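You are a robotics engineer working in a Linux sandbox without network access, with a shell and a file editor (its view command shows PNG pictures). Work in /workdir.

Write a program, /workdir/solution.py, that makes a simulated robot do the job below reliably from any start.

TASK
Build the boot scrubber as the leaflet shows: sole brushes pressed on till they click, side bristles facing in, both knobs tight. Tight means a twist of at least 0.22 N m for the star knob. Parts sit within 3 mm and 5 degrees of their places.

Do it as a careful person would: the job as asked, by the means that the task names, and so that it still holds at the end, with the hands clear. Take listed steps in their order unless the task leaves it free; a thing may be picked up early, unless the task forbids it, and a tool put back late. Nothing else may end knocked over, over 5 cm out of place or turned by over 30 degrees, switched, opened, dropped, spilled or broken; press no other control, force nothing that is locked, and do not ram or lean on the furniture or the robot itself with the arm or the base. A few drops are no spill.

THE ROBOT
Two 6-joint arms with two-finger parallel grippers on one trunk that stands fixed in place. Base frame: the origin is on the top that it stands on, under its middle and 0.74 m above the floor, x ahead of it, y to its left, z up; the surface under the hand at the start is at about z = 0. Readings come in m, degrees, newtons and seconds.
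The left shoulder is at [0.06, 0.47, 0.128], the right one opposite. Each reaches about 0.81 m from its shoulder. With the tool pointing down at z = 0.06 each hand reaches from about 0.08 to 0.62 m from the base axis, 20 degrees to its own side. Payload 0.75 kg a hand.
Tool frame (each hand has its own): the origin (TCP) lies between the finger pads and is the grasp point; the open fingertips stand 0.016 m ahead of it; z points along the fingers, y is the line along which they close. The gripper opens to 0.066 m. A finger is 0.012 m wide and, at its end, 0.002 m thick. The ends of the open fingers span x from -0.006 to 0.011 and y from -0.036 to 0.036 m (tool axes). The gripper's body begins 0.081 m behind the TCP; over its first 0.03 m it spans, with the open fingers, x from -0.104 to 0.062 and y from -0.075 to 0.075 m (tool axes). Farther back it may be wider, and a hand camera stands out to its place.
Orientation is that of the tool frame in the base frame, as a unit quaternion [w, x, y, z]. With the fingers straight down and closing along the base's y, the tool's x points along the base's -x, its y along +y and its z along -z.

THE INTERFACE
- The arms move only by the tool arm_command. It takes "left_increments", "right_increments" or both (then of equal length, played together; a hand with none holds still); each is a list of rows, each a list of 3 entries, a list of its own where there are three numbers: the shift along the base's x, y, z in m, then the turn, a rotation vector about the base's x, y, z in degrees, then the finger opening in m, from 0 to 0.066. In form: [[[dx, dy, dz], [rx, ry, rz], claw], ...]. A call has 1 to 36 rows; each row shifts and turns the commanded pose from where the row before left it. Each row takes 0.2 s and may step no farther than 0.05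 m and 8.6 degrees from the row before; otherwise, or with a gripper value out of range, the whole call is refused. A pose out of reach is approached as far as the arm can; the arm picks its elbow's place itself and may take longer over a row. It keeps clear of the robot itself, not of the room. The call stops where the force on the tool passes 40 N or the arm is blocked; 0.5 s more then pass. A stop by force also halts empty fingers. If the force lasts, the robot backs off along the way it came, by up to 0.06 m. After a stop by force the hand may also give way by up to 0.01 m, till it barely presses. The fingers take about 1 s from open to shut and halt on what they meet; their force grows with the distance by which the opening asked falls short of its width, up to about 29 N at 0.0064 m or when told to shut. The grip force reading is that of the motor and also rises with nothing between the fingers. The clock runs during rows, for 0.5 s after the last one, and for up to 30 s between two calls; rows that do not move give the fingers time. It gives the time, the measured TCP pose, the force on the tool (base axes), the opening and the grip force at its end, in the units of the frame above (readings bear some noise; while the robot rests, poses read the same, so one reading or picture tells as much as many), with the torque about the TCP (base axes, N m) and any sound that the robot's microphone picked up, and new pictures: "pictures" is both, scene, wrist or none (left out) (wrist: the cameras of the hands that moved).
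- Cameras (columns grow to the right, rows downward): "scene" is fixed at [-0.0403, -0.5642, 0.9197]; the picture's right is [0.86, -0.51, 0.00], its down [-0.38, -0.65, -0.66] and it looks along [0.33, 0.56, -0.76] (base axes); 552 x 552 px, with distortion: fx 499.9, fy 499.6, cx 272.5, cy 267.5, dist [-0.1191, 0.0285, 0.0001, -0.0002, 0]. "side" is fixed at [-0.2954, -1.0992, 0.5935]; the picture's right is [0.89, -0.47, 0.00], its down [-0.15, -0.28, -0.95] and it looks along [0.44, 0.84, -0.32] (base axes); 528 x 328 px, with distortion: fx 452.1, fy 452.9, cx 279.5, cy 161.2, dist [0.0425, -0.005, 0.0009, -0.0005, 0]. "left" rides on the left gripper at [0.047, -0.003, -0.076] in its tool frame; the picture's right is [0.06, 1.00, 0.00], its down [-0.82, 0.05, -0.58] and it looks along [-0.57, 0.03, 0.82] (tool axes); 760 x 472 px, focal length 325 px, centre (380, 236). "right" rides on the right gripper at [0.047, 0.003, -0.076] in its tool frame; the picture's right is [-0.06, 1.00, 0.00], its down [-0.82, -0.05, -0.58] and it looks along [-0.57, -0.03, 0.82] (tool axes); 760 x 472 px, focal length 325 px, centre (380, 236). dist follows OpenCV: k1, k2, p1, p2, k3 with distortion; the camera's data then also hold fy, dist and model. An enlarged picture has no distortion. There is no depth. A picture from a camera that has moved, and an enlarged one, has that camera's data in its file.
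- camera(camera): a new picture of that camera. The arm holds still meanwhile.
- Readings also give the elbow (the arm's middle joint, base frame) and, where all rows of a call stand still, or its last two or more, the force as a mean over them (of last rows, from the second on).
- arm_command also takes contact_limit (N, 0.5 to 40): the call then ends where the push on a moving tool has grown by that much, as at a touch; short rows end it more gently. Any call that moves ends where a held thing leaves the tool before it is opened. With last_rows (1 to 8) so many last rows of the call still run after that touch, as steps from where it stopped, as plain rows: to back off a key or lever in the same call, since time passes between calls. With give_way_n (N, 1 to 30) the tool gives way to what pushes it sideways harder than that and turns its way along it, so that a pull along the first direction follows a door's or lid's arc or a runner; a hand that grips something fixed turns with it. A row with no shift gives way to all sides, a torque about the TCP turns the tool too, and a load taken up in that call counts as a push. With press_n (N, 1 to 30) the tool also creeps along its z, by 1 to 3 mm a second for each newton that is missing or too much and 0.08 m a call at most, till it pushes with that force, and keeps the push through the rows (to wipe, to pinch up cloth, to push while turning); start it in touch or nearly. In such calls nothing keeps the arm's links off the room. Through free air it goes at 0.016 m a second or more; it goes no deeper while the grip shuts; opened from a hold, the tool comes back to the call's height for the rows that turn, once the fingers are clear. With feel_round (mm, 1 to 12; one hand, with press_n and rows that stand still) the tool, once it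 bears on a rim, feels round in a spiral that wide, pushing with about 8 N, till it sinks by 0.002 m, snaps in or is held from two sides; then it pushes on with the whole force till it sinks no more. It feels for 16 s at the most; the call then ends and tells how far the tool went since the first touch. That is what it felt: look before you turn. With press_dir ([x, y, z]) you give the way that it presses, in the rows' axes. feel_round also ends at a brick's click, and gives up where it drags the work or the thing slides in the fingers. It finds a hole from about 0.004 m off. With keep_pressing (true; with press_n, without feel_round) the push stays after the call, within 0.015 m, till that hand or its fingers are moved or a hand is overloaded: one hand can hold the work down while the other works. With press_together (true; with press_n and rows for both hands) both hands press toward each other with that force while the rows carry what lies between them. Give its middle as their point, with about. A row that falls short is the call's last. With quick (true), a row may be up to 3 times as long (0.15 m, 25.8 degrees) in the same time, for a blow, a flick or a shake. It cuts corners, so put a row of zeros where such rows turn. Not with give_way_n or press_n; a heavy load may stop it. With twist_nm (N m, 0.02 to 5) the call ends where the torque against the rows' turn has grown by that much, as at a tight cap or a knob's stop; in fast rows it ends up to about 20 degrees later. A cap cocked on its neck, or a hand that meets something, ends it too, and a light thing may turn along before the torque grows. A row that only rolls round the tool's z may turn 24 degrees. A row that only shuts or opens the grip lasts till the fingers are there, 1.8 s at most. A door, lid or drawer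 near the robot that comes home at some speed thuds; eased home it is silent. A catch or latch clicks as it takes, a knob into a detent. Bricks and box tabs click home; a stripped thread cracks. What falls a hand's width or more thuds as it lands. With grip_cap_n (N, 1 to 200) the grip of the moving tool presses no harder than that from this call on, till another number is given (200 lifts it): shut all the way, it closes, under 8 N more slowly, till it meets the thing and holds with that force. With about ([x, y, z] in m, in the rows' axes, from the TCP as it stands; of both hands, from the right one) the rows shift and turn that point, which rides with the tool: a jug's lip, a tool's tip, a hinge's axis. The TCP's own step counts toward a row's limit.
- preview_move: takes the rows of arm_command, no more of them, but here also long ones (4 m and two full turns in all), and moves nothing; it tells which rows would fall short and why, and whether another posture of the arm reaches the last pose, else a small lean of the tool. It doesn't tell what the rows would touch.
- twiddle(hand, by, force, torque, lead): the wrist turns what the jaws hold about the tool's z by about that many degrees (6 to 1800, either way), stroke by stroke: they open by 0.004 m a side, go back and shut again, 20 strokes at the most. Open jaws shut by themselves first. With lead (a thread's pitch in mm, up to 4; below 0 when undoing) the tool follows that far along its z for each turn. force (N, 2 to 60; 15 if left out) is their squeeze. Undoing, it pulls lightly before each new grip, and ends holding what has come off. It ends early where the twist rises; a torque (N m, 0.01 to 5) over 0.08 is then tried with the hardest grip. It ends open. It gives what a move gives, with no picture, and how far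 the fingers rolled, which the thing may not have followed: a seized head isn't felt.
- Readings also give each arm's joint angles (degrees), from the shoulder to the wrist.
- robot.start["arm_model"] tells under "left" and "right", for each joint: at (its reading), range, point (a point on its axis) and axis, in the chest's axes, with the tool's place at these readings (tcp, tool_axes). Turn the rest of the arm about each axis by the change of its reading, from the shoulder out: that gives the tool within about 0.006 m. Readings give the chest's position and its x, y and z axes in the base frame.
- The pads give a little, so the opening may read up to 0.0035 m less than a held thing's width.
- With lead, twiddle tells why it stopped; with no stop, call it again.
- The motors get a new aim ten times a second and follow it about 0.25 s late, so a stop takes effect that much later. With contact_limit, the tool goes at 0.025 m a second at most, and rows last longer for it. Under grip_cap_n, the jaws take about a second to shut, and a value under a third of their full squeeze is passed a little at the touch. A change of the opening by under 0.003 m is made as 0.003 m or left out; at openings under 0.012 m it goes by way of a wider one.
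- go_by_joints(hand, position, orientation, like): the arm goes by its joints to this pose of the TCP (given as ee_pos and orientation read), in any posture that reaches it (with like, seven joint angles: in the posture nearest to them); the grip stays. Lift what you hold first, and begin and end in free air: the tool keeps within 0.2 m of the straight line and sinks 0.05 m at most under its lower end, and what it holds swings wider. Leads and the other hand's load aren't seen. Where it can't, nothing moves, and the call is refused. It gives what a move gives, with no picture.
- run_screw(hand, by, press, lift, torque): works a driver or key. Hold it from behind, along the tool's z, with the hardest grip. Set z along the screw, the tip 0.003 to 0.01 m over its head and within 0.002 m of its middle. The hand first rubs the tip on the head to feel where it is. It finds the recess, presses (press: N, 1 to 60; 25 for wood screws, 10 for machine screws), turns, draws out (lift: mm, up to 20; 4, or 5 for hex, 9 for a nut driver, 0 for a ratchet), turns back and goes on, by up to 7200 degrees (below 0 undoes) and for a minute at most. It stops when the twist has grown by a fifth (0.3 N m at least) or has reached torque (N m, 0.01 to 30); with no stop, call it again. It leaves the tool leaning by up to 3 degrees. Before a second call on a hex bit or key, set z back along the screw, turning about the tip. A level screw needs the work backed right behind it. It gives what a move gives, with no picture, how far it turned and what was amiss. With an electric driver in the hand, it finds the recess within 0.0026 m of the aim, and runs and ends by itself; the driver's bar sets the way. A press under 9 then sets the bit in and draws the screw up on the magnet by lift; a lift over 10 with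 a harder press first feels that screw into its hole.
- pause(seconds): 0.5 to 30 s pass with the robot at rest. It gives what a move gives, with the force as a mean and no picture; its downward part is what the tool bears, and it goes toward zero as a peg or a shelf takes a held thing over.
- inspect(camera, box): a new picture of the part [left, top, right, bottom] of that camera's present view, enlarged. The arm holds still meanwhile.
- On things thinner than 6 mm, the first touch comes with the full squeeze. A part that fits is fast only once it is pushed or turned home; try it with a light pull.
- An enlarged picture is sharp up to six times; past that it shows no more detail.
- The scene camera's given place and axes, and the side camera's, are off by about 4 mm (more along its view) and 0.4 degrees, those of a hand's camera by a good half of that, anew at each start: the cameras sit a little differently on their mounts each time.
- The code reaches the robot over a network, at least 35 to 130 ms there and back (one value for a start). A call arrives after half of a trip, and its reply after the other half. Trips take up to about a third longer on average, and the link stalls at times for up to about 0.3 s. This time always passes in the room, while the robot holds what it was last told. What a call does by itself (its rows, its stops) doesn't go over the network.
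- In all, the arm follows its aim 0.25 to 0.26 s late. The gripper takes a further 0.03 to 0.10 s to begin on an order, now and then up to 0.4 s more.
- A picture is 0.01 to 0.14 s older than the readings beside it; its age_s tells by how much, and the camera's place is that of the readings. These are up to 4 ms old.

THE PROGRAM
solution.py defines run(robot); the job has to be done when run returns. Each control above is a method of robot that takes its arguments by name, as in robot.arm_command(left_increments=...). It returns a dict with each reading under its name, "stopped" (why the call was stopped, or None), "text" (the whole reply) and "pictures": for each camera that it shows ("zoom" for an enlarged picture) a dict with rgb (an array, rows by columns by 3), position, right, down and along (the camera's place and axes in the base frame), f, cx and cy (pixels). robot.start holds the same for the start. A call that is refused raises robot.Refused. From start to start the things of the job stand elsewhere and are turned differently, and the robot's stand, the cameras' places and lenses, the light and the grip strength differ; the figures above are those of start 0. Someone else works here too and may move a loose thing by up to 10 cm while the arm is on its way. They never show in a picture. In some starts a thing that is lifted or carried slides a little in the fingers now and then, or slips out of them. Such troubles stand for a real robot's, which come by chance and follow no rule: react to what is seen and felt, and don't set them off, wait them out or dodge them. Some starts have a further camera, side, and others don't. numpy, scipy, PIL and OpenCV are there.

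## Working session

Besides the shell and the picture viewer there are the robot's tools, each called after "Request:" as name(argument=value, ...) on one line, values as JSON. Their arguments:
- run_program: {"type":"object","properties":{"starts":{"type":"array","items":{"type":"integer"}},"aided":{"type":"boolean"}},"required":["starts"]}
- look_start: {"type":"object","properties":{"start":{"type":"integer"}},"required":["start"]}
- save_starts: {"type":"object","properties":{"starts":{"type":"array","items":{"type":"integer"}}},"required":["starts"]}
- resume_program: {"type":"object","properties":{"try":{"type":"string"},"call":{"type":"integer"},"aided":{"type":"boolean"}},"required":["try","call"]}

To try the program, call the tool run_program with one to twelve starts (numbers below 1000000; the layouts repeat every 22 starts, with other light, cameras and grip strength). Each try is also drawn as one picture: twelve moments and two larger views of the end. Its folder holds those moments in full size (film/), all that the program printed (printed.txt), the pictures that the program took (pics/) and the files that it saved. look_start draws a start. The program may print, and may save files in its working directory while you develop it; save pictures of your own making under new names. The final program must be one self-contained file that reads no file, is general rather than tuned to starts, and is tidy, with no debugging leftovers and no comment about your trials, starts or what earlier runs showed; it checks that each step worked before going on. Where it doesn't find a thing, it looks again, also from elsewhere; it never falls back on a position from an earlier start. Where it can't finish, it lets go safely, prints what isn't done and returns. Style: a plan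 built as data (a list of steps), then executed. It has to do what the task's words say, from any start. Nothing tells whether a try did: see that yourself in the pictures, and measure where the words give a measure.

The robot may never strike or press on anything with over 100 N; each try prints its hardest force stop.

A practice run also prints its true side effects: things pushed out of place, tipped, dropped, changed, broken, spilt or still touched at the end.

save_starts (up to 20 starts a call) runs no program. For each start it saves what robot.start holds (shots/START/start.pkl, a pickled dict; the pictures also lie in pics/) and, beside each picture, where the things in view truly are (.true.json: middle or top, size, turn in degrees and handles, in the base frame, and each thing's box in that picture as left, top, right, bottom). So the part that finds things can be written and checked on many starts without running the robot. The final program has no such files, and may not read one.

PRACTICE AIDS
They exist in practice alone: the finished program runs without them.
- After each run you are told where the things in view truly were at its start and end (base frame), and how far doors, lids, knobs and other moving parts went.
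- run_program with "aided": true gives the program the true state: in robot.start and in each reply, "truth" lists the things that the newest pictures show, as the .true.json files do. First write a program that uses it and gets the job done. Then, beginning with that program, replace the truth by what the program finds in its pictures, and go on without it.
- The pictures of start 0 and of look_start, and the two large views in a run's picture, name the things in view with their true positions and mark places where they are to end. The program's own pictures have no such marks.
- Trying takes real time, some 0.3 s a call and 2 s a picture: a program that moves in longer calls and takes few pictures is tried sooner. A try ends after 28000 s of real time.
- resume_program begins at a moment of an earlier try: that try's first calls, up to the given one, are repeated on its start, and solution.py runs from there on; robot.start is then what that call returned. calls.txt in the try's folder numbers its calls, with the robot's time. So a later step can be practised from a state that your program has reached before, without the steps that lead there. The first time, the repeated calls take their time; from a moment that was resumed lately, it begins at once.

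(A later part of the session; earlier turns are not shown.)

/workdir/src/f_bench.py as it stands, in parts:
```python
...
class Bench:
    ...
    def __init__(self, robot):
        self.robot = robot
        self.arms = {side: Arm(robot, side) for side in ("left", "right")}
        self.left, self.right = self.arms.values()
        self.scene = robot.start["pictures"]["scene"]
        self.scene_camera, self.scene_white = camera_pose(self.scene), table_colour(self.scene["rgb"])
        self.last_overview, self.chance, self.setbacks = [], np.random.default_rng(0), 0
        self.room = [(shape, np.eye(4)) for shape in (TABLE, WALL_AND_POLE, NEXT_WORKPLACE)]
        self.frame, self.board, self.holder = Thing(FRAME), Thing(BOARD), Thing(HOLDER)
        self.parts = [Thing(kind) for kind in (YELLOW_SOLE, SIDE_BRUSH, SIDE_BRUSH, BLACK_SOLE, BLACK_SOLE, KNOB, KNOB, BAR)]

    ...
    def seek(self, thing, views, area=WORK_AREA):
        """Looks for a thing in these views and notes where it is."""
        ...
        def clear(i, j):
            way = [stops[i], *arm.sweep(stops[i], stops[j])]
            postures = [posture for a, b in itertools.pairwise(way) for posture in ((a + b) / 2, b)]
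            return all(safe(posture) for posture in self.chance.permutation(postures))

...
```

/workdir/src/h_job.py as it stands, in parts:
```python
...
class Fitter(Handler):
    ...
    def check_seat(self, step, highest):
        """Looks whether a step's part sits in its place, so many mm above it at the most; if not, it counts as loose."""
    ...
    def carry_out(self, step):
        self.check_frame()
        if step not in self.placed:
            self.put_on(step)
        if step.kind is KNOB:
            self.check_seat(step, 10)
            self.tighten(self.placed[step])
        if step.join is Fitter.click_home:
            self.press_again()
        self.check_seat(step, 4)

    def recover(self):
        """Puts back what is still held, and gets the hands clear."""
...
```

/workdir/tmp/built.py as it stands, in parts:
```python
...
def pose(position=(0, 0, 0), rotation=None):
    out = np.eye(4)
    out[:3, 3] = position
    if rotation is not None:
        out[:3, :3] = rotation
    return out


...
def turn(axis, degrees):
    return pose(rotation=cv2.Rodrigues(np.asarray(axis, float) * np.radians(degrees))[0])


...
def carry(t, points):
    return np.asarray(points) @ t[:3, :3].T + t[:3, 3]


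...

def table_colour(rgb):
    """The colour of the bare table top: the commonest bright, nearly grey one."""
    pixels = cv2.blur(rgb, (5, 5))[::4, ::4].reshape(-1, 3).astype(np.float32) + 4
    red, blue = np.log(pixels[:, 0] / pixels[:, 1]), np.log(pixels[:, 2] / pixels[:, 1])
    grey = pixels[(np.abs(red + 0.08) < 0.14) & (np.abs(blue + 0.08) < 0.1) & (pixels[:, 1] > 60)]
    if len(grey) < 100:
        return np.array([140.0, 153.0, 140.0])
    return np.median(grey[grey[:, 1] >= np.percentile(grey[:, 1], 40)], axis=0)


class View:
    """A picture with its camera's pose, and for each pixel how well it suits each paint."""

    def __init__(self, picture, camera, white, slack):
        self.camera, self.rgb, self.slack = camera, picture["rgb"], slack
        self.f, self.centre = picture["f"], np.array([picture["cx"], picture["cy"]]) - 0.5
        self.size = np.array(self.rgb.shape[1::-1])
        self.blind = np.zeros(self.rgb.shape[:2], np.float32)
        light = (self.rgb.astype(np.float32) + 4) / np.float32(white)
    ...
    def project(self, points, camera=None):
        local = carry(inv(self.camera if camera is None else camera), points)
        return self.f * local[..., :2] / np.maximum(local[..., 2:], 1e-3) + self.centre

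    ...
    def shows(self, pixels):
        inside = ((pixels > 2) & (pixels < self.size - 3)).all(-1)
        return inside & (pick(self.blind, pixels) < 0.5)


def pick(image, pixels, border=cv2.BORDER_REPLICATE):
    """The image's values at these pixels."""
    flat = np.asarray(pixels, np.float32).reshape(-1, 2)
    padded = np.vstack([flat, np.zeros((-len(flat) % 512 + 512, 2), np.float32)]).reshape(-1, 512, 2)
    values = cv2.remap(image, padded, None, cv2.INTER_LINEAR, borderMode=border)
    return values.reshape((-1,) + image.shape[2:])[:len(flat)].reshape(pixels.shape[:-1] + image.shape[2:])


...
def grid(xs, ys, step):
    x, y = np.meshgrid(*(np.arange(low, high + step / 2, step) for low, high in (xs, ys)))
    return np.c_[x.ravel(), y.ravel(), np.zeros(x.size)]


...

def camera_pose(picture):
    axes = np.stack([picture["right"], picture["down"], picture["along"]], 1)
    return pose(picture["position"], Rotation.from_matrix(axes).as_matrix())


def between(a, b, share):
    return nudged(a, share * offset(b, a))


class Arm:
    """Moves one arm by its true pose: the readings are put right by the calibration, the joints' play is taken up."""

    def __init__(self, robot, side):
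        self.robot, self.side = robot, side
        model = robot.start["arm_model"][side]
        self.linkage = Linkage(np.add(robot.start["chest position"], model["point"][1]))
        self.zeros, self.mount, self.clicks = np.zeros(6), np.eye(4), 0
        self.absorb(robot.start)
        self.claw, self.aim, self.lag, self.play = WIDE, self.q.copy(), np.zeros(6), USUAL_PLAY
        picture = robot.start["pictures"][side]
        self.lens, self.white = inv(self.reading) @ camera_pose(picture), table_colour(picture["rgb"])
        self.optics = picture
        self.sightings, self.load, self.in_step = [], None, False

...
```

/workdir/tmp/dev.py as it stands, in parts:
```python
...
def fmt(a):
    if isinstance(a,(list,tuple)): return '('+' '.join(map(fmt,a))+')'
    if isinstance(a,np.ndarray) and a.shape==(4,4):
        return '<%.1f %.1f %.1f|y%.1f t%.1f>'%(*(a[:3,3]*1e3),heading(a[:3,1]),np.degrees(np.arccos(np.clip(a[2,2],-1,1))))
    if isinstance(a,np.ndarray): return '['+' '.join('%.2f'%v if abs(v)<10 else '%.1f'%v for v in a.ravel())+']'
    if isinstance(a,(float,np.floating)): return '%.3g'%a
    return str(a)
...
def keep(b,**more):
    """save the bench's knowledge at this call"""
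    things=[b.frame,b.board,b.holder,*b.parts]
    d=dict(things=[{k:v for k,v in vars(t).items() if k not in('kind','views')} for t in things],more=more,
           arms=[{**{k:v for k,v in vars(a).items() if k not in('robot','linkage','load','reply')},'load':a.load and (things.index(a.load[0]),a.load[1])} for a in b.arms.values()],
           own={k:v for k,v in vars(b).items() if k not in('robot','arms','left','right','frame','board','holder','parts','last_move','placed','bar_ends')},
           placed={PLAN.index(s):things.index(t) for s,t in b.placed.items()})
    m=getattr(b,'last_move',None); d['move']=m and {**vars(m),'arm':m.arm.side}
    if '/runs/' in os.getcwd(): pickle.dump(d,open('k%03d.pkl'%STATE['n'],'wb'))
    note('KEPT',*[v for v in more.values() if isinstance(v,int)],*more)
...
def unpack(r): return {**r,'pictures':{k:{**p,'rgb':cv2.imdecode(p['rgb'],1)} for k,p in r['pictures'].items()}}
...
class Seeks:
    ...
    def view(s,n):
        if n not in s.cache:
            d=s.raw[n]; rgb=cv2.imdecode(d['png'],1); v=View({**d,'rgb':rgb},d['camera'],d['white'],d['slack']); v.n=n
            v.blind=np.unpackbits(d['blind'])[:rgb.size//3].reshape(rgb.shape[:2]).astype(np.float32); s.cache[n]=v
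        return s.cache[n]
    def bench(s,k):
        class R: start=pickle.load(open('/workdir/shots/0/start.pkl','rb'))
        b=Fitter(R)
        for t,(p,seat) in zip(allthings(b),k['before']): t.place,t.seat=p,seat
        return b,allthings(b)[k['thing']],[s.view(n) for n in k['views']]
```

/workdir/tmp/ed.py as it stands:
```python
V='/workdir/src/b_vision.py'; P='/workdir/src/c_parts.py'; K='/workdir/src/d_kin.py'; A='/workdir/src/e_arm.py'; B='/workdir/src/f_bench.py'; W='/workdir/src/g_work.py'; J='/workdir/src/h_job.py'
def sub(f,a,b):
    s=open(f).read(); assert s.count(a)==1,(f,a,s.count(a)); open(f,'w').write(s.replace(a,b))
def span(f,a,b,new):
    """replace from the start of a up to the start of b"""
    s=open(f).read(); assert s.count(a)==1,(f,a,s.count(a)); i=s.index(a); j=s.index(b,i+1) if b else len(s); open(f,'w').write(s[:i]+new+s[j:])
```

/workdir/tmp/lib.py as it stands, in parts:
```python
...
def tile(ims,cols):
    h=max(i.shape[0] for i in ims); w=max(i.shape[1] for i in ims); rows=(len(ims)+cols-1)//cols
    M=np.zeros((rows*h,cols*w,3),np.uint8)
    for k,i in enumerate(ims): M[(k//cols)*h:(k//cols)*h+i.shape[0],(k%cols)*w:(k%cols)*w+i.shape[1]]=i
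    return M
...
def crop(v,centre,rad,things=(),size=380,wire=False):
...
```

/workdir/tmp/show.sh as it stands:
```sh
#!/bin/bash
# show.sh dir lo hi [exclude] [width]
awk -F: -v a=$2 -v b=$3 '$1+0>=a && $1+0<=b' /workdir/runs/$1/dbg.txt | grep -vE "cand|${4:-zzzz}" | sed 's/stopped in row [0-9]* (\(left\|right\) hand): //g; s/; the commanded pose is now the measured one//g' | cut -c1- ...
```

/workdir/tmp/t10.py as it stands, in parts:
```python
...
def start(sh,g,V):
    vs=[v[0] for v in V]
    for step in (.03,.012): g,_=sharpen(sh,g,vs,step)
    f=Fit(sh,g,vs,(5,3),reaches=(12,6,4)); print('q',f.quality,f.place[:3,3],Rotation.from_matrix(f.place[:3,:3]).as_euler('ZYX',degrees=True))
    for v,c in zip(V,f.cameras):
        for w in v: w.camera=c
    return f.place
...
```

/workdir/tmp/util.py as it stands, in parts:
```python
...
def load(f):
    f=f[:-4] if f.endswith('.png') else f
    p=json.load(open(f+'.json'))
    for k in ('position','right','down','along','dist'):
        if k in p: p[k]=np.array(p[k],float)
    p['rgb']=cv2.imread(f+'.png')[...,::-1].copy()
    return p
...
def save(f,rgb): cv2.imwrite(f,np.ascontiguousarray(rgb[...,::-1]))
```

```bash
cd /workdir; free -m; df -h /workdir /tmp | cat; nproc; cat /sys/fs/cgroup/memory.max /sys/fs/cgroup/memory.peak /sys/fs/cgroup/memory.events 2>/dev/null; du -sh runs tmp shots; for s in 49 57 58 59 65; do ls -l --time-style=full-iso runs/038_start$s/dbg.txt runs/038_start$s/log.pkl | awk '{print $5,$7,$9}'; tail -2 runs/038_start$s/printed.txt 2>/dev/null; done; ps aux --sort=-rss | head -5 | cut -c1-160
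```

```text
               total        used        free      shared  buff/cache   available
Mem:            3984         281        3768          13         118        3703
Swap:              0           0           0
Filesystem      Size  Used Avail Use% Mounted on
/dev/vda        252G   27G   56G  33% /
/dev/vda        252G   27G   56G  33% /
2
25G	runs
508M	tmp
203M	shots
31113 07:25:00.658395430 runs/038_start49/dbg.txt
62342460 06:50:00.774295042 runs/038_start49/log.pkl
Done: mud bar in its slots
Done: first side brush on its stud
28183 07:01:03.446326722 runs/038_start57/dbg.txt
67005873 07:04:13.922335828 runs/038_start57/log.pkl
Done: second side brush on its stud
Done: first star knob tight
54602 06:53:19.534304544 runs/038_start58/dbg.txt
100600044 06:51:56.038300552 runs/038_start58/log.pkl
Setback: the black sole brush wasn't found
Setback: the black sole brush wouldn't go on
28912 07:04:15.350335896 runs/038_start59/dbg.txt
59367825 07:04:44.870337307 runs/038_start59/log.pkl
Done: first side brush on its stud
Done: second side brush on its stud
36962 07:25:03.750395577 runs/038_start65/dbg.txt
94858693 06:51:30.102299312 runs/038_start65/log.pkl
Setback: the mud bar wasn't found
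Setback: the mud bar wasn't found
USER       PID %CPU %MEM    VSZ   RSS TTY      STAT START   TIME COMMAND
root         1  0.4  0.3  66192 14156 ?        S<Ll Dec30   2:29 /process_api --firecracker-init --addr 0.0.0.0:2024 --max-ws-buffer-size 32768 --block-local-co
agent    21748  0.0  0.1   7112  4216 ?        R    07:51   0:00 ps aux --sort=-rss
agent      451  0.0  0.0   6092  3588 ?        Ss   Dec30   0:00 bash /dev/fd/3
```

```bash
cd /workdir; tmp/show.sh 038_start65 262 330 "route|in step" 150 | head -30; grep "cand mud" runs/038_start65/dbg.txt | awk -F: '$1+0<=283' | cut -c1-130 | awk '$(NF-5)>0.2' | head -20
```

```text
268:622 seek mud bar None
283:659 seek mud bar None
283:659 SETBACK the mud bar wasn't found
283:659 KEPT 3 step
284:659 frame 0.814 [-0.01 -0.04 0.00 -0.00 0.00 -0.00]
286:659 seek mud bar <436.0 108.0 8.6|y-1.3 t1.7>
290:674 seek mud bar None
305:712 seek mud bar <436.3 107.6 9.4|y-1.3 t1.1>
309:726 seek mud bar None
324:762 seek mud bar None
324:762 SETBACK the mud bar wasn't found
324:762 KEPT 3 step
325:762 frame 0.818 [-0.01 -0.02 0.00 -0.00 0.00 -0.00]
327:762 seek mud bar <436.0 108.0 8.6|y-1.4 t1.7>
56:138   cand mud bar in its holder 360 <435.5 107.6 1.2|y-1.3 t1.4> 0.345 0.91 2.87 0.123 0 0 0
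56:138   cand mud bar in its holder 360 <435.5 107.6 1.1|y178.7 t1.5> 0.345 0.91 2.87 0.123 0 0 0
56:138   cand mud bar in its holder 360 <659.5 421.9 0.3|y-30.6 t0.1> 0.0251 0.802 2.13 0.135 0 0 0
56:138   cand mud bar in its holder 360 <659.4 421.6 0.3|y148.9 t0.1> 0.0231 0.8 2.13 0.137 0 0 0
56:138   cand mud bar in its holder 360 <282.8 -186.4 1.7|y-74.7 t0.3> 0.201 0.96 1.49 0.0427 0 0 0
56:138   cand mud bar in its holder 360 <639.3 394.8 -0.2|y-34.8 t0.1> 0.0225 0.809 1.79 0.12 0 0 0
59:138   cand mud bar in its holder 360 <435.7 108.1 0.6|y-1.4 t1.7> 0.544 0.889 2 0.193 0 0 0
59:138   cand mud bar in its holder 360 <435.7 108.0 0.7|y178.6 t1.7> 0.544 0.889 2 0.193 0 0 0
59:138   cand mud bar in its holder 360 <219.2 -147.8 -0.1|y-164.9 t0.2> 0.197 0.96 0.933 0.0125 0 0 0
59:138   cand mud bar in its holder 360 <294.5 -181.9 -0.0|y-75.1 t0.1> 0.161 0.997 0.494 0.00912 0 0 0
59:138   cand mud bar in its holder 360 <219.2 -147.7 -0.1|y15.1 t0.2> 0.197 0.96 0.933 0.0129 0 0 0
59:138   cand mud bar in its holder 360 <262.7 -110.2 -0.1|y-74.8 t0.1> 0.11 0.957 0.656 0.0203 0 0 0
253:585   cand mud bar in its holder 360 <501.1 127.3 -0.1|y178.8 t0.0> 0.0534 0.954 1.62 0.0117 0 0 0
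253:585   cand mud bar in its holder 360 <500.1 78.9 -0.1|y178.8 t0.0> 0.0791 0.959 1.71 0.0239 0 0 0
253:585   cand mud bar in its holder 360 <389.3 157.8 -1.1|y7.2 t0.4> 0.0248 0.908 1.83 0.0112 0 0 0
253:585   cand mud bar in its holder 360 <489.4 48.7 0.0|y145.0 t0.2> 0.0173 0.909 1.6 0.0287 0 0 0
253:585   cand mud bar in its holder 360 <387.8 171.9 -1.0|y-172.8 t0.4> 0.0309 0.916 1.81 0.0169 0 0 0
253:585   cand mud bar in its holder 360 <392.5 88.7 -0.9|y-0.7 t0.9> 0.068 0.947 1.86 -0.0137 0 0 0
268:622   cand mud bar in its holder 360 <436.0 107.5 1.5|y178.7 t1.1> 0.347 0.937 3.66 0.11 0 0 0
268:622   cand mud bar in its holder 360 <436.0 107.5 1.5|y-1.3 t1.1> 0.348 0.937 3.66 0.11 0 0 0
```

```bash
cd /workdir; for d in runs/0[0-2]*; do rm -rf $d/pics $d/log.pkl; done; du -sh runs; cat > tmp/t56.py <<'E'
import sys; sys.path.insert(0,'/workdir/tmp')
from dev import *
S=Seeks('038_start65'); ks=[k for k in S.seeks if k['thing']==10]; print([(k['n'],k['views']) for k in ks][:5])
P=at(435.7,108,0)@turn(Z,-91.4)
k=[k for k in ks if k['n']==253][0]; vs=[S.view(n) for n in k['views']]+[S.view(ks[1]['views'][-1])]
save('/workdir/tmp/x.png',tile([crop(v,np.array([.44,.107,.03]),.13,[(HELD_BAR.shape,P)],480) for v in vs],3))
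E
python tmp/t56.py
```

```text
23G	runs
[(56, [43, 45, 47, 51, 53, 55, 56]), (59, [58, 59]), (253, [251, 253]), (268, [254, 255, 257, 259, 261, 265, 267]), (283, [269, 270, 272, 274, 276, 280, 282])]
```

View /workdir/tmp/x.png

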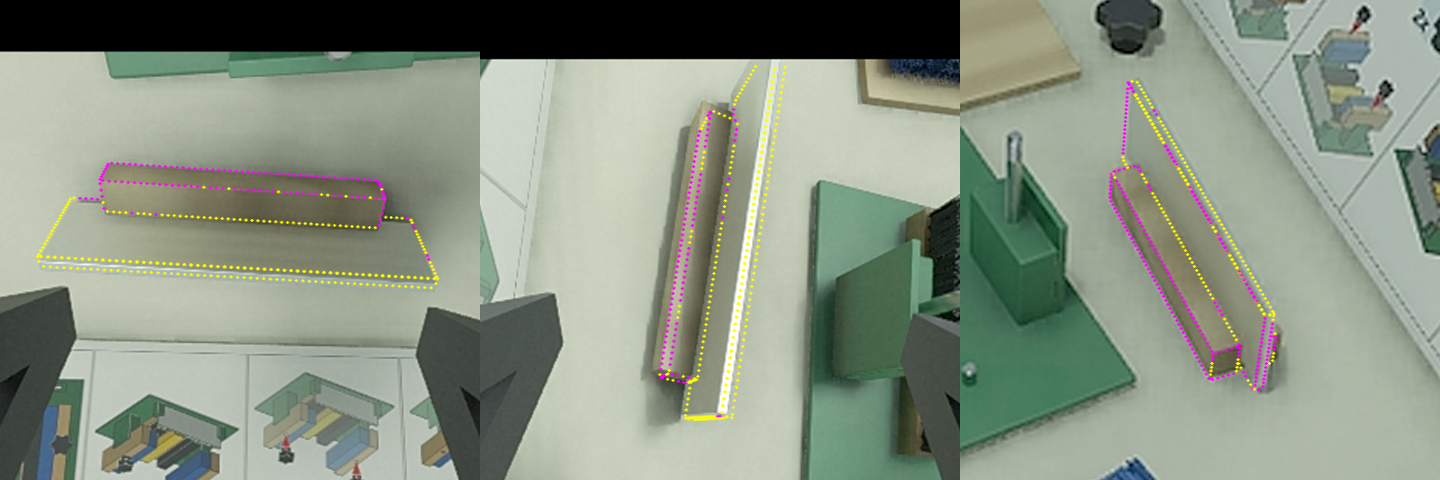

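```bash
cd /workdir; du -sh runs/* | sort -h | tail -3; du -sh runs/030_start26/* | sort -h | tail -4; cat >> tmp/t56.py <<'E'
ims=[]
for p in (WOOD,SHINE):
    for v in vs:
        w=copy.copy(v); w.rgb=np.uint8(np.dstack([255*v.paints[p]*(1-.5*v.blind),255*v.paints[p],255*v.paints[p]*(1-.5*v.blind)+60*v.blind]).clip(0,255)); ims.append(crop(w,np.array([.44,.107,.03]),.13,[],360))
save('/workdir/tmp/x.png',tile(ims,3))
for v in vs:
    print(v.white.round())
    for nm,pt in dict(top1=(0,-10,22),top2=(0,10,22),side1=(0,-18,11),side2=(0,18,11),face1=(0,-2.4,50),face2=(0,2.4,50),edge=(0,0,68),table=(0,-60,0)).items():
        u=v.project(carry(P@at(0,3,0),np.array(pt)*MM)); c=pick(np.float32(v.rgb),u[None])[0]; l=np.log((c+4)/v.white); print('  ',nm,c.round(),'a %.2f b %.2f g %.2f'%(l[0]-l[1],l[2]-l[1],l[1]),end=';')
    print()
E
python tmp/t56.py | tail -6
```

```text
1.1G	runs/030_start32
1.2G	runs/030_start39
1.4G	runs/038_start46
38M	runs/030_start26/k514.pkl
72M	runs/030_start26/pics
73M	runs/030_start26/log.pkl
76M	runs/030_start26/seeks.pkl
[129. 147. 141.]
   top1 [68. 65. 45.] a 0.18 b -0.29 g -0.76;   top2 [100. 103.  79.] a 0.10 b -0.22 g -0.31;   side1 [79. 76. 50.] a 0.17 b -0.34 g -0.61;   side2 [102. 106.  82.] a 0.09 b -0.21 g -0.29;   face1 [ 99. 104.  79.] a 0.09 b -0.21 g -0.31;   face2 [100. 104.  80.] a 0.09 b -0.21 g -0.31;   edge [139. 153. 144.] a 0.04 b -0.02 g 0.06;   table [142. 152. 130.] a 0.06 b -0.11 g 0.06;
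[129. 147. 141.]
   top1 [105. 111.  90.] a 0.08 b -0.16 g -0.24;   top2 [77. 76. 56.] a 0.15 b -0.24 g -0.61;   side1 [248. 250. 247.] a 0.12 b 0.03 g 0.55;   side2 [125. 122.  86.] a 0.16 b -0.29 g -0.16;   face1 [106. 113.  92.] a 0.07 b -0.16 g -0.23;   face2 [102. 106.  84.] a 0.10 b -0.18 g -0.29;   edge [244. 255. 248.] a 0.09 b 0.01 g 0.57;   table [159. 168. 145.] a 0.08 b -0.10 g 0.16;
[155. 168. 155.]
   top1 [97. 94. 66.] a 0.11 b -0.25 g -0.54;   top2 [107. 110.  86.] a 0.05 b -0.16 g -0.39;   side1 [81. 79. 55.] a 0.10 b -0.27 g -0.70;   side2 [110. 114.  88.] a 0.05 b -0.17 g -0.35;   face1 [109. 112.  86.] a 0.05 b -0.17 g -0.37;   face2 [109. 114.  89.] a 0.04 b -0.15 g -0.35;   edge [116. 133. 127.] a -0.05 b 0.04 g -0.20;   table [125. 138. 119.] a -0.02 b -0.07 g -0.17;
```

View /workdir/tmp/x.png

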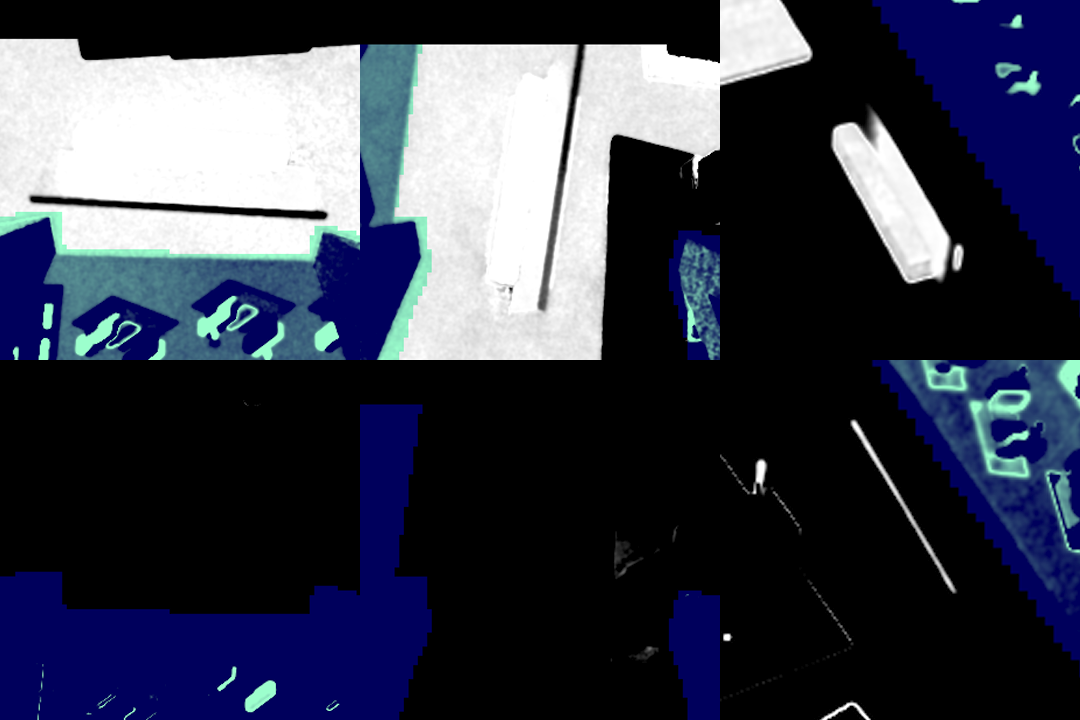

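```bash
cd /workdir; rm -f runs/0[0-3]*/k*.pkl.bak; cat > tmp/t57.py <<'E'
import sys; sys.path.insert(0,'/workdir/tmp')
from dev import *
import glob
def new(picture):
    view=View(picture,camera_pose(picture),np.ones(3),None)
    pixels=view.project(grid((.14,.5),(-.27,.55),.005)); c=pick(cv2.blur(np.float32(picture['rgb']),(5,5)),pixels[view.shows(pixels)])+4
    t=np.log(c/c[:,1:2]); c=c[(np.abs(t)<.28).all(1)&(c[:,1]>50)]
    n=len(c); c=c[c[:,1]>=np.median(c[:,1])]
    return np.median(c,axis=0),n
starts={int(d.split('/')[-2]):pickle.load(open(d,'rb')) for d in glob.glob('/workdir/shots/*/start.pkl')}
for d in glob.glob('/workdir/runs/03[08]*/log.pkl'): starts[int(d.split('/')[-2].split('start')[1])]=unpack(pickle.load(open(d,'rb')))
def ab(w): return np.log(w[[0,2]]/w[1])
D={c:[] for c in ('scene','left','right')}
for s in sorted(starts):
    o=''
    for c in D:
        p=starts[s]['pictures'][c]; w0=table_colour(p['rgb']); w,n=new(p); d=np.r_[ab(w0)-ab(w),np.log(w0[1]/w[1])]; D[c].append(np.r_[d,ab(w),n])
        if np.abs(d[:2]).max()>.035: o+=' %s %s new %s n%d'%(c,fmt(d),fmt(ab(w)),n)
    if o: print(s,o)
for c in D: print(c,'med',fmt(np.median(D[c],0)),'min',fmt(np.min(D[c],0)),'max',fmt(np.max(D[c],0)))
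E
python tmp/t57.py
```

```text
1  scene [-0.02 0.04 -0.01] new [-0.06 -0.09] n7395 right [-0.02 0.05 -0.01] new [-0.01 -0.12] n1185
2  right [-0.00 0.06 0.01] new [-0.10 -0.07] n1966
3  right [-0.01 0.07 0.06] new [-0.08 -0.07] n942
4  scene [-0.02 0.05 0.05] new [-0.09 -0.10] n7538 right [-0.01 0.07 0.00] new [-0.06 -0.08] n1198
5  scene [-0.02 0.06 -0.04] new [-0.04 -0.09] n7299 right [-0.00 0.05 -0.00] new [-0.08 -0.08] n1669
6  right [-0.03 0.07 0.11] new [-0.08 -0.08] n1117
7  scene [-0.01 0.05 0.02] new [-0.09 -0.09] n7885 right [-0.01 0.05 -0.00] new [-0.09 -0.07] n1663
8  left [-0.02 0.04 0.08] new [-0.08 -0.09] n3087 right [-0.02 0.07 0.05] new [-0.07 -0.12] n824
10  right [-0.04 0.07 0.04] new [-0.02 -0.11] n1715
11  right [-0.01 0.06 0.02] new [-0.08 -0.08] n1796
12  right [-0.01 0.05 0.01] new [-0.02 -0.10] n1555
13  scene [-0.02 0.07 0.04] new [-0.09 -0.09] n7473 right [-0.01 0.05 -0.01] new [-0.06 -0.07] n1432
14  left [-0.01 0.05 0.04] new [-0.10 -0.11] n2477 right [-0.02 0.05 -0.04] new [-0.12 -0.07] n1717
15  scene [-0.03 0.11 0.11] new [-0.06 -0.13] n6042 left [-0.03 0.05 0.05] new [-0.07 -0.10] n3801 right [-0.02 0.08 0.07] new [-0.07 -0.11] n1043
17  scene [-0.01 0.04 0.06] new [-0.08 -0.09] n7607 right [-0.01 0.07 0.03] new [-0.09 -0.07] n1595
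18  scene [-0.02 0.04 0.05] new [-0.11 -0.09] n7846 right [-0.02 0.05 -0.01] new [-0.09 -0.07] n2071
19  scene [-0.03 0.04 0.08] new [-0.08 -0.09] n7810 right [-0.01 0.05 0.01] new [-0.06 -0.08] n1595
20  right [-0.01 0.04 0.00] new [-0.08 -0.07] n1707
21  left [-0.04 0.03 -0.10] new [-0.03 -0.14] n2241 right [-0.01 0.05 0.01] new [-0.08 -0.07] n1649
22  right [-0.01 0.06 0.01] new [-0.05 -0.08] n1847
24  scene [-0.03 0.07 -0.02] new [-0.10 -0.10] n7229 right [-0.01 0.04 0.00] new [-0.07 -0.09] n2051
25  right [-0.02 0.07 0.06] new [-0.05 -0.09] n1073
26  right [-0.01 0.06 -0.04] new [-0.08 -0.08] n1329
27  scene [-0.03 0.08 -0.00] new [-0.06 -0.12] n7098 right [-0.01 0.06 0.02] new [-0.02 -0.09] n1631
28  right [-0.02 0.06 0.02] new [-0.03 -0.13] n938
29  right [-0.01 0.07 0.01] new [-0.09 -0.07] n1586
30  left [-0.02 0.04 0.09] new [-0.08 -0.07] n3847 right [-0.03 0.07 0.12] new [-0.02 -0.11] n1072
31  right [-0.01 0.07 0.02] new [-0.07 -0.09] n1570
32  right [-0.05 0.06 0.06] new [-0.05 -0.06] n1936
33  scene [-0.04 0.07 -0.01] new [-0.03 -0.11] n6663 left [-0.05 0.03 0.06] new [-0.03 -0.11] n2950 right [-0.02 0.07 0.05] new [-0.08 -0.07] n1638
34  right [-0.01 0.06 0.01] new [-0.09 -0.06] n1737
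35  scene [-0.01 0.05 0.05] new [-0.11 -0.09] n7605 right [-0.01 0.07 0.03] new [-0.10 -0.08] n1429
36  right [-0.01 0.05 0.00] new [-0.07 -0.07] n1455
37  scene [-0.05 0.10 0.05] new [-0.02 -0.10] n7382 right [-0.02 0.06 0.05] new [-0.02 -0.08] n1183
38  scene [-0.02 0.07 0.19] new [-0.09 -0.10] n7683 right [-0.01 0.04 -0.00] new [-0.06 -0.08] n1960
39  scene [-0.02 0.04 0.01] new [-0.09 -0.11] n7049 right [-0.01 0.04 -0.01] new [-0.12 -0.06] n1709
40  scene [-0.00 0.04 0.09] new [-0.13 -0.07] n7722 right [-0.01 0.04 0.00] new [-0.08 -0.06] n2030
46  right [-0.01 0.04 0.00] new [-0.08 -0.08] n1842
51  right [-0.01 0.06 0.02] new [-0.07 -0.06] n1660
57  right [-0.02 0.05 -0.01] new [-0.08 -0.08] n1409
58  scene [-0.03 0.07 -0.04] new [-0.06 -0.10] n7003 left [-0.02 0.04 0.04] new [-0.06 -0.10] n4540 right [-0.01 0.04 -0.00] new [-0.02 -0.11] n1634
59  right [-0.01 0.06 0.03] new [-0.08 -0.08] n1174
63  scene [-0.02 0.06 0.03] new [-0.07 -0.10] n7501 right [-0.01 0.06 0.03] new [-0.07 -0.08] n1528
64  left [-0.04 0.01 0.05] new [-0.07 -0.07] n2649 right [-0.01 0.04 -0.01] new [-0.04 -0.10] n1501
65  left [-0.10 0.10 -0.22] new [-0.03 -0.14] n2384 right [-0.01 0.05 0.01] new [-0.04 -0.11] n1543
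scene med [-0.01 0.03 0.02 -0.09 -0.09 7594.5] min [-0.05 0.00 -0.06 -0.14 -0.13 6042.0] max [0.00 0.11 0.19 -0.02 -0.03 8576.0]
left med [-0.01 0.01 0.02 -0.07 -0.09 3529.5] min [-0.10 -0.01 -0.22 -0.16 -0.15 2150.0] max [0.00 0.10 0.09 0.04 -0.01 5221.0]
right med [-0.01 0.05 0.01 -0.07 -0.08 1613.0] min [-0.05 0.01 -0.04 -0.12 -0.13 824.0] max [0.00 0.08 0.12 -0.00 -0.04 2074.0]
```

```bash
cd /workdir; cat > tmp/e1.py <<'E'
import sys; sys.path.insert(0,'/workdir/tmp')
from ed import *
span(V,"def table_colour(rgb):","class View:",'''def camera_pose(picture):
    axes = np.stack([picture["right"], picture["down"], picture["along"]], 1)
    return pose(picture["position"], Rotation.from_matrix(axes).as_matrix())


def table_colour(picture):
    """The colour that a camera gives the bare table: that of the brighter, nearly grey spots in the middle of the top."""
    view = View(picture, camera_pose(picture), np.ones(3), None)
    pixels = view.project(grid((0.14, 0.5), (-0.27, 0.55), 0.005))
    colours = pick(cv2.blur(np.float32(view.rgb), (5, 5)), pixels[view.shows(pixels)]) + 4
    grey = colours[(np.abs(np.log(colours / colours[:, 1:2])) < 0.28).all(1) & (colours[:, 1] > 50)]
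    return np.median(grey[grey[:, 1] >= np.median(grey[:, 1])], axis=0) * (0.995, 1, 1.012)


''')
span(A,"def camera_pose(picture):","def between(","")
sub(A,'table_colour(picture["rgb"])','table_colour(picture)')
sub(B,'table_colour(self.scene["rgb"])','table_colour(self.scene)')
sub(J,'''        self.check_seat(step, 4)
''','''        self.check_seat(step, 4)
        self.placed[step].views = []
''')
# dev: checkpoints without big views
sub('/workdir/tmp/dev.py',"'last_move','placed','bar_ends')}","'last_move','placed','bar_ends','last_overview')}")
E
python tmp/e1.py; cat > tmp/t58.py <<'E'
"""seek regression with the present code and whites"""
import sys,io; sys.path.insert(0,'/workdir/tmp')
from dev import *
import dev
for d in sys.argv[1:]:
    S=Seeks(d); st=unpack(pickle.load(open(f'/workdir/runs/{d}/log.pkl','rb'))); W_={c:table_colour(st['pictures'][c]) for c in ('scene','left','right')}
    old={}
    for n,r in sorted(S.raw.items()):
        key=tuple(r['white'])
        if key not in old: old[key]='scene' if r['slack'][0]==.3 else 'right' if 'right' not in old.values() else 'left'
        r['white']=W_[old[key]]
    bad=0; tot=0; gone=0
    for k in S.seeks:
        if k['n']>420 and k['after'] is None: continue
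        S.cache.clear(); b,t,vs=S.bench(k); dev.LOG=io.StringIO(); b.seek(t,vs,*k['args']); tot+=1
        a,c=k['after'],t.place
        mid=lambda p: carry(p,t.kind.shape.middle)
        if (a is None)!=(c is None) or (a is not None and np.linalg.norm(mid(a)-mid(c))>(.003 if len(vs)==2 and vs[0].slack[0]!=.3 else .008)):
            print(d,k['n'],t.kind.name,len(vs),'scene' if vs[0].slack[0]==.3 else 'hand',fmt(a),'->',fmt(c),flush=True)
    print(d,'done',tot,flush=True)
E
sed -i "s/^        for t,(p,seat) in zip(allthings(b),k\['before'\]): t.place,t.seat=p,seat/&\n        b.room.append((LEAFLET,pickle.load(open('\/workdir\/tmp\/leaflets.pkl','rb'))[0]))/" tmp/dev.py
(python tmp/t58.py 038_start65 038_start58 038_start59 030_start33 030_start38 038_start63 > tmp/r1.txt 2>&1 &) ; tmp/show.sh 038_start46 560 830 "frame|route|in step|stroke|back|nip|stage|measure" 135 | head -75
```

```text
563:1361 SEAT star knob 0.717 [-0.56 -0.02 -1.00 0.61 0.65 -14.9]
563:1361 KEPT 7 step
570:1371 seek star knob <406.0 304.9 4.2|y117.8 t2.9>
570:1371 ground 0 [3.61 3.63 3.64 3.68] <407.3 307.5 0.7|y118.1 t2.8>
570:1371 plan star knob 5 1.1 left <0.0 0.0 30.0|y90.0 t180.0> <331.7 8.3 110.0|y59.4 t0.0> 0.058 0.047
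572:1376 pre <408.2 306.7 1.2|y118.0 t2.3> (0.455 0.0978 0.826) [0.89 -0.84 0.48 -0.45 0.27 -0.03]
575:1382 at grip [0.82 -1.35 -1.26 4.05 -0.30 2.13] [1.30 -1.10 1.00]
576:1383 shut 0.034 0.036 [-1.90 -0.20 1.10] [-0.78 -0.80 -0.28 -0.03 0.15 -0.01]
577:1386 lifted 0.034 [0.30 -0.50 -2.20]
577:1386 KEPT 7 seat step
584:1397 over [-0.10 -0.48 12.9 0.28 -0.09 -0.21]
585:1399 lower 6 [0.98 -0.18 8.84 -0.52 -0.33 0.01] [3.40 -7.00 3.10] 0.034
586:1405 started 190 [0.39 0.84 11.4 -8.33 3.38 170.1] [0.10 -1.70 -1.70] 0.0197
588:1409    ! arm_command None heard: thud (heard stops so far)
588:1409 let go <334.0 8.5 120.4|y-130.2 t6.0> [1.60 -2.80 0.40] 3
597:1433 SEAT star knob 0.0414 [-0.43 1.94 13.8 5.87 -2.62 -2.87]
597:1433 SETBACK the star knob isn't in its place
597:1433 KEPT 7 step
600:1433 seek star knob <438.1 -103.5 11.3|y-65.8 t50.0>
605:1452 seek star knob <436.1 -105.1 16.4|y-82.5 t87.4>
605:1452 ground 0 [-0.92 -0.88 -0.39 -0.35] <436.1 -105.4 16.9|y-82.9 t87.7>
605:1452 plan star knob 0
605:1452 plan star knob 23
605:1452 plan star knob 23
605:1452 plan star knob 23
605:1452 plan star knob 23
605:1452 plan star knob 23
605:1452 plan star knob 23
605:1452 plan star knob 53
605:1452 plan star knob 53
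605:1452 SETBACK there is no way to get hold of the star knob
609:1472 KEPT 7 step
617:1488 seek star knob <436.7 -105.3 14.8|y-96.3 t82.3>
617:1488 ground 0 [-1.01 -0.68 0.53 0.87] <436.8 -105.3 14.9|y-96.2 t82.4>
617:1488 plan star knob 0
617:1488 plan star knob 28
617:1488 plan star knob 28
617:1488 plan star knob 28
617:1488 plan star knob 28
617:1488 plan star knob 28
617:1488 plan star knob 28
617:1488 plan star knob 28
617:1488 plan star knob 28
617:1488 plan star knob 64
617:1488 plan star knob 64
617:1488 SETBACK there is no way to get hold of the star knob
621:1509 KEPT 7 step
629:1527 seek star knob <435.4 -105.5 9.9|y-100.0 t69.5>
629:1527 ground 0 [-1.51 -0.67 -0.09 0.27] <435.3 -105.4 10.4|y-100.2 t69.5>
629:1527 plan star knob 0
629:1527 plan star knob 27
629:1527 plan star knob 27 7.2 right <0.0 7.4 28.2|y0.0 t125.0> <125.0 10.0 0.4|y-60.0 t0.0> 0.062 0.051
632:1547 pre <433.9 -107.2 10.4|y-98.0 t69.9> (0.333 0.378 0.522) [-1.40 -1.81 0.03 -0.45 -0.15 2.82]
635:1553 at grip [1.90 -2.39 -6.03 4.02 -6.07 11.0] [2.30 1.70 0.80]
635:1553 SETBACK the fingers didn't get round the star knob
639:1567 KEPT 7 step
647:1583 seek star knob <438.6 -106.7 16.5|y-108.8 t88.5>
647:1583 ground 0 [-1.25 -1.07 -0.95 -0.78] <438.2 -106.6 17.5|y-114.3 t88.7>
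647:1583 plan star knob 0
647:1583 plan star knob 21
647:1583 plan star knob 21
647:1583 plan star knob 21
647:1583 plan star knob 21
647:1583 plan star knob 21
647:1583 plan star knob 21
647:1583 plan star knob 47
647:1583 plan star knob 47
647:1583 SETBACK there is no way to get hold of the star knob
651:1602 KEPT 7 step
659:1622 seek star knob None
675:1671 seek star knob <442.4 -98.9 3.0|y-64.8 t51.4>
680:1689 seek star knob <436.3 -106.0 15.8|y-86.5 t89.2>
680:1689 ground 0 [-2.06 -2.05 -1.89 -1.88] <436.2 -106.1 17.6|y-88.5 t89.3>
680:1689 plan star knob 0
680:1689 plan star knob 24
```

```bash
cd /workdir; for d in runs/030_* runs/038_*; do grep -E "lower 6 |started|felt" $d/dbg.txt | awk -v d=${d#runs/} '/lower 6/{f=1} f{print d, $0} /started/{f=0}' | sed 's/\[//g; s/\]//g' | awk '{if($3=="lower")printf "%s %s low xy %s %s h %s F %s %s %s", $1,$2,$5,$6,$7,$11,$12,$13; else if ($3=="felt") printf " | felt h %s",$6; else printf " | roll %s xy %s %s h %s tw %s\n",$4,$5,$6,$7,$14}'; done
```

```text
030_start26 378:829 low xy 0.22 -0.18 h 6.80 F -0.80 2.00 13.6 | roll 60 xy 0.31 -0.07 h 6.40 tw 0.0385
030_start26 495:1136 low xy -1.26 -0.31 h 8.33 F -0.20 -3.40 1.10 | roll 80 xy -0.96 0.39 h 6.35 tw 0.037
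030_start28 450:982 low xy -0.16 -0.21 h 6.84 F -0.70 2.70 13.5 | roll 90 xy -0.14 -0.62 h 6.44 tw 0.0321
030_start28 553:1277 low xy -0.20 0.14 h 7.16 F 0.40 0.50 2.80 | roll 70 xy -0.19 0.75 h 6.70 tw 0.0426
030_start38 441:944 low xy 0.49 -0.20 h 6.89 F 1.20 -2.50 6.90 | roll 100 xy 0.15 1.38 h 6.88 tw 0.0576
030_start38 540:1219 low xy 0.10 -0.20 h 6.62 F 1.00 0.10 11.2 | roll 60 xy 0.87 0.80 h 6.41 tw 0.0798
030_start39 484:1086 low xy -0.21 0.46 h 6.94 F -0.40 0.50 14.5 | roll 70 xy -0.11 0.96 h 6.65 tw 0.0434
030_start39 691:1642 low xy 1.01 0.66 h 7.83 F -0.40 0.10 0.10 | roll 200 xy 0.97 0.59 h 4.62 tw 0.108
030_start40 462:964 low xy 0.03 -1.33 h 7.54 F 0.80 -1.70 8.40 | roll 210 xy -2.11 -0.75 h 5.49 tw 0.0892
030_start40 559:1246 low xy -0.25 -1.39 h 7.45 F 0.80 0.60 15.7 | roll 60 xy -0.17 -1.39 h 7.15 tw 0.0229
038_start46 490:1025 low xy -0.10 -0.91 h 8.05 F -1.30 -0.50 2.10 | roll 110 xy -1.21 1.65 h 6.61 tw 0.0251
038_start46 585:1399 low xy 0.98 -0.18 h 8.84 F 3.40 -7.00 3.10 | roll 190 xy 0.39 0.84 h 11.4 tw 0.0197
038_start46 745:1855 low xy -0.02 0.00 h 7.33 F 1.70 -3.80 0.90 | roll 130 xy 0.54 -1.30 h 7.05 tw 0.0295
038_start51 434:898 low xy 0.80 -0.24 h 7.50 F 1.90 -4.00 7.20 | roll 220 xy 3.47 -1.11 h 5.99 tw 0.0987
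038_start51 532:1274 low xy 1.43 0.17 h 6.73 F 0.10 0.80 14.5 | roll 110 xy 0.07 -0.65 h 5.56 tw 0.0494
038_start57 367:823 low xy -0.35 -0.26 h 7.39 F 1.00 0.50 3.50 | roll 100 xy -0.23 -0.67 h 6.92 tw 0.0144
038_start59 368:846 low xy -0.67 -0.03 h 9.74 F 0.20 1.20 0.10 | felt h 6.50 | roll 30 xy 0.20 0.28 h 6.12 tw 0.0786
038_start63 362:811 low xy 0.97 -0.35 h 7.79 F 0.10 0.40 1.20 | roll 150 xy 0.48 -0.46 h 6.30 tw 0.0681
038_start63 479:1158 low xy 0.12 0.76 h 7.75 F 0.40 1.00 11.6 | roll 240 xy -3.04 2.28 h 5.17 tw 0.0989
038_start64 365:825 low xy 1.58 -0.34 h 7.24 F 1.00 0.00 2.20 | roll 180 xy -1.04 0.92 h 4.23 tw 0.0639
038_start64 502:1265 low xy 0.48 0.38 h 10.4 F 0.40 -1.90 1.60 | felt h 6.01 | roll 200 xy 0.97 -0.51 h -0.48 tw 0.0968
```

```bash
cd /workdir; tmp/show.sh 038_start46 680 824 "frame|route|in step|stroke|back|nip|stage|measure|plan star knob [0-9]*$|KEPT" 135 | head -40; ls runs/038_start46/*.jpg | tail -32 | xargs -n1 basename | tr '\n' ' '
```

```text
680:1689 seek star knob <436.3 -106.0 15.8|y-86.5 t89.2>
680:1689 ground 0 [-2.06 -2.05 -1.89 -1.88] <436.2 -106.1 17.6|y-88.5 t89.3>
680:1689 plan star knob 24 4.2 right <0.0 9.0 -4.8|y0.0 t55.0> <347.9 -145.2 14.9|y150.0 t80.0> 0.043 0.032
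683:1703 pre <434.5 -105.8 17.4|y-96.1 t89.7> (0.747 0.716 0.761) [-1.70 0.30 -0.17 -0.42 -0.05 -0.02]
686:1709 at grip [-2.27 0.12 -1.66 6.54 -5.60 -9.07] [-2.80 -3.00 0.80]
687:1710 shut 0.0199 0.021 [-2.40 -1.80 1.00] [-0.21 1.37 2.84 0.54 -0.59 0.29]
688:1713 lifted 0.0199 [-0.40 0.00 -2.20]
693:1729 set 2 [0.07 -0.74 1.72 -0.02 -0.14 -0.25] [-0.40 0.90 0.20]
694:1730 set -2 [0.37 -0.81 -0.51 -0.30 -0.21 -0.25] [-1.70 -0.40 4.10]
695:1732 set -5 [1.22 -0.37 -0.20 -0.15 -0.46 -0.13] [-1.60 0.20 6.90]
697:1734 let go <349.2 -145.5 14.6|y150.3 t79.4> [-0.10 0.50 0.70] 0
703:1750 seek star knob <351.1 -145.7 17.3|y124.5 t86.8>
703:1750 ground 0 [-0.05 0.36 0.59 1.01] <351.4 -146.0 16.8|y124.3 t87.1>
703:1750 plan star knob 33 7 right <0.0 7.4 28.2|y180.0 t125.0> <290.0 100.0 53.4|y180.0 t0.0> 0.062 0.047
705:1759 pre <348.7 -147.2 16.6|y136.3 t88.3> (0.763 0.732 0.693) [-2.75 -1.15 -0.26 1.38 0.52 0.44]
708:1765 at grip [-2.12 -1.08 -2.79 7.05 4.87 -10.2] [1.00 0.00 0.90]
709:1766 shut 0.0384 0.04 [0.10 -1.40 4.70] [-0.17 1.15 2.76 0.48 -0.36 0.29]
710:1769 lifted 0.0384 [-1.20 0.40 -1.50]
714:1783 set 2 [0.98 0.50 3.03 0.08 -0.01 0.12] [0.60 0.90 1.80]
715:1784 set -2 [0.17 -0.15 -1.34 0.25 0.01 -0.17] [0.70 0.80 1.30]
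716:1786 set -5 [0.07 0.40 -1.62 -0.16 -0.76 0.15] [-0.80 1.70 4.90]
718:1789 let go <290.6 100.6 51.8|y-179.6 t0.9> [1.20 1.90 0.80] 0
719:1791 noway right [87.6 53.5 47.0 -56.6 82.4 -84.0] [-84.7 16.0 60.4 -0.00 103.5 0.33]
719:1791 SETBACK there is no clear way
730:1825 perched 0.489 <287.8 102.5 54.3|y-172.7 t2.7>
730:1825 ground 0.053 [53.7 53.7 53.7 53.7] <287.7 102.5 53.6|y-172.6 t2.7>
730:1825 plan star knob 6 0.6 left <0.0 0.0 30.0|y-90.0 t180.0> <331.5 8.2 110.1|y179.4 t0.0> 0.058 0.047
732:1834 pre <287.8 102.3 53.4|y-172.3 t2.8> (0.51 0.351 0.594) [0.10 -0.20 -0.25 0.03 -0.12 0.36]
735:1840 at grip [0.02 0.44 0.03 -4.41 -2.70 -1.41] [-0.80 0.20 1.40]
736:1841 shut 0.0346 0.036 [-0.90 0.50 4.20] [0.14 0.91 -1.90 0.19 0.08 0.08]
737:1844 lifted 0.0346 [0.40 -0.50 -2.40]
744:1853 over [0.10 0.58 15.3 0.25 0.07 -0.09]
745:1855 lower 6 [-0.02 0.00 7.33 0.17 0.15 -0.10] [1.70 -3.80 0.90] 0.0346
746:1860 started 130 [0.54 -1.30 7.05 -0.44 -6.99 -129.7] [3.70 -4.90 -8.30] 0.0295
748:1865 let go <331.4 6.0 117.6|y49.2 t5.8> [0.60 -2.90 -0.40] 3
756:1884 SEAT star knob 0.814 [0.36 0.21 6.10 0.24 -0.77 -10.6]
756:1884 plan star knob 6 1.1 left <0.0 0.0 30.0|y30.0 t180.0> <331.7 7.7 116.2|y48.8 t0.9> 0.058 0.047
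758:1890 pre <330.4 7.2 116.0|y48.6 t0.9> (0.865 0.763 0.807) [-1.27 -0.50 -0.18 0.01 -0.22 -0.23]
761:1895 at grip [0.23 -0.74 2.68 1.13 -0.75 0.98] [3.80 -5.90 0.80]
762:1897 shut 0.0346 0.036 [5.00 -6.80 -0.20] [0.14 0.63 -2.57 -0.05 -0.09 0.03]
s408_hover.jpg s428_hover.jpg s436_side.jpg s438_pre.jpg s447_hover.jpg s466_hover.jpg s473_star.jpg s475_pre.jpg s486_hover.jpg s501_hover.jpg s503_pre.jpg s563_hover.jpg s570_star.jpg s572_pre.jpg s581_hover.jpg s597_hover.jpg s605_star.jpg s617_star.jpg s629_star.jpg s632_pre.jpg s647_star.jpg s659_star.jpg s680_star.jpg s683_pre.jpg s703_star.jpg s705_pre.jpg s730_star.jpg s732_pre.jpg s741_hover.jpg s756_hover.jpg s758_pre.jpg s824_hover.jpg 
```

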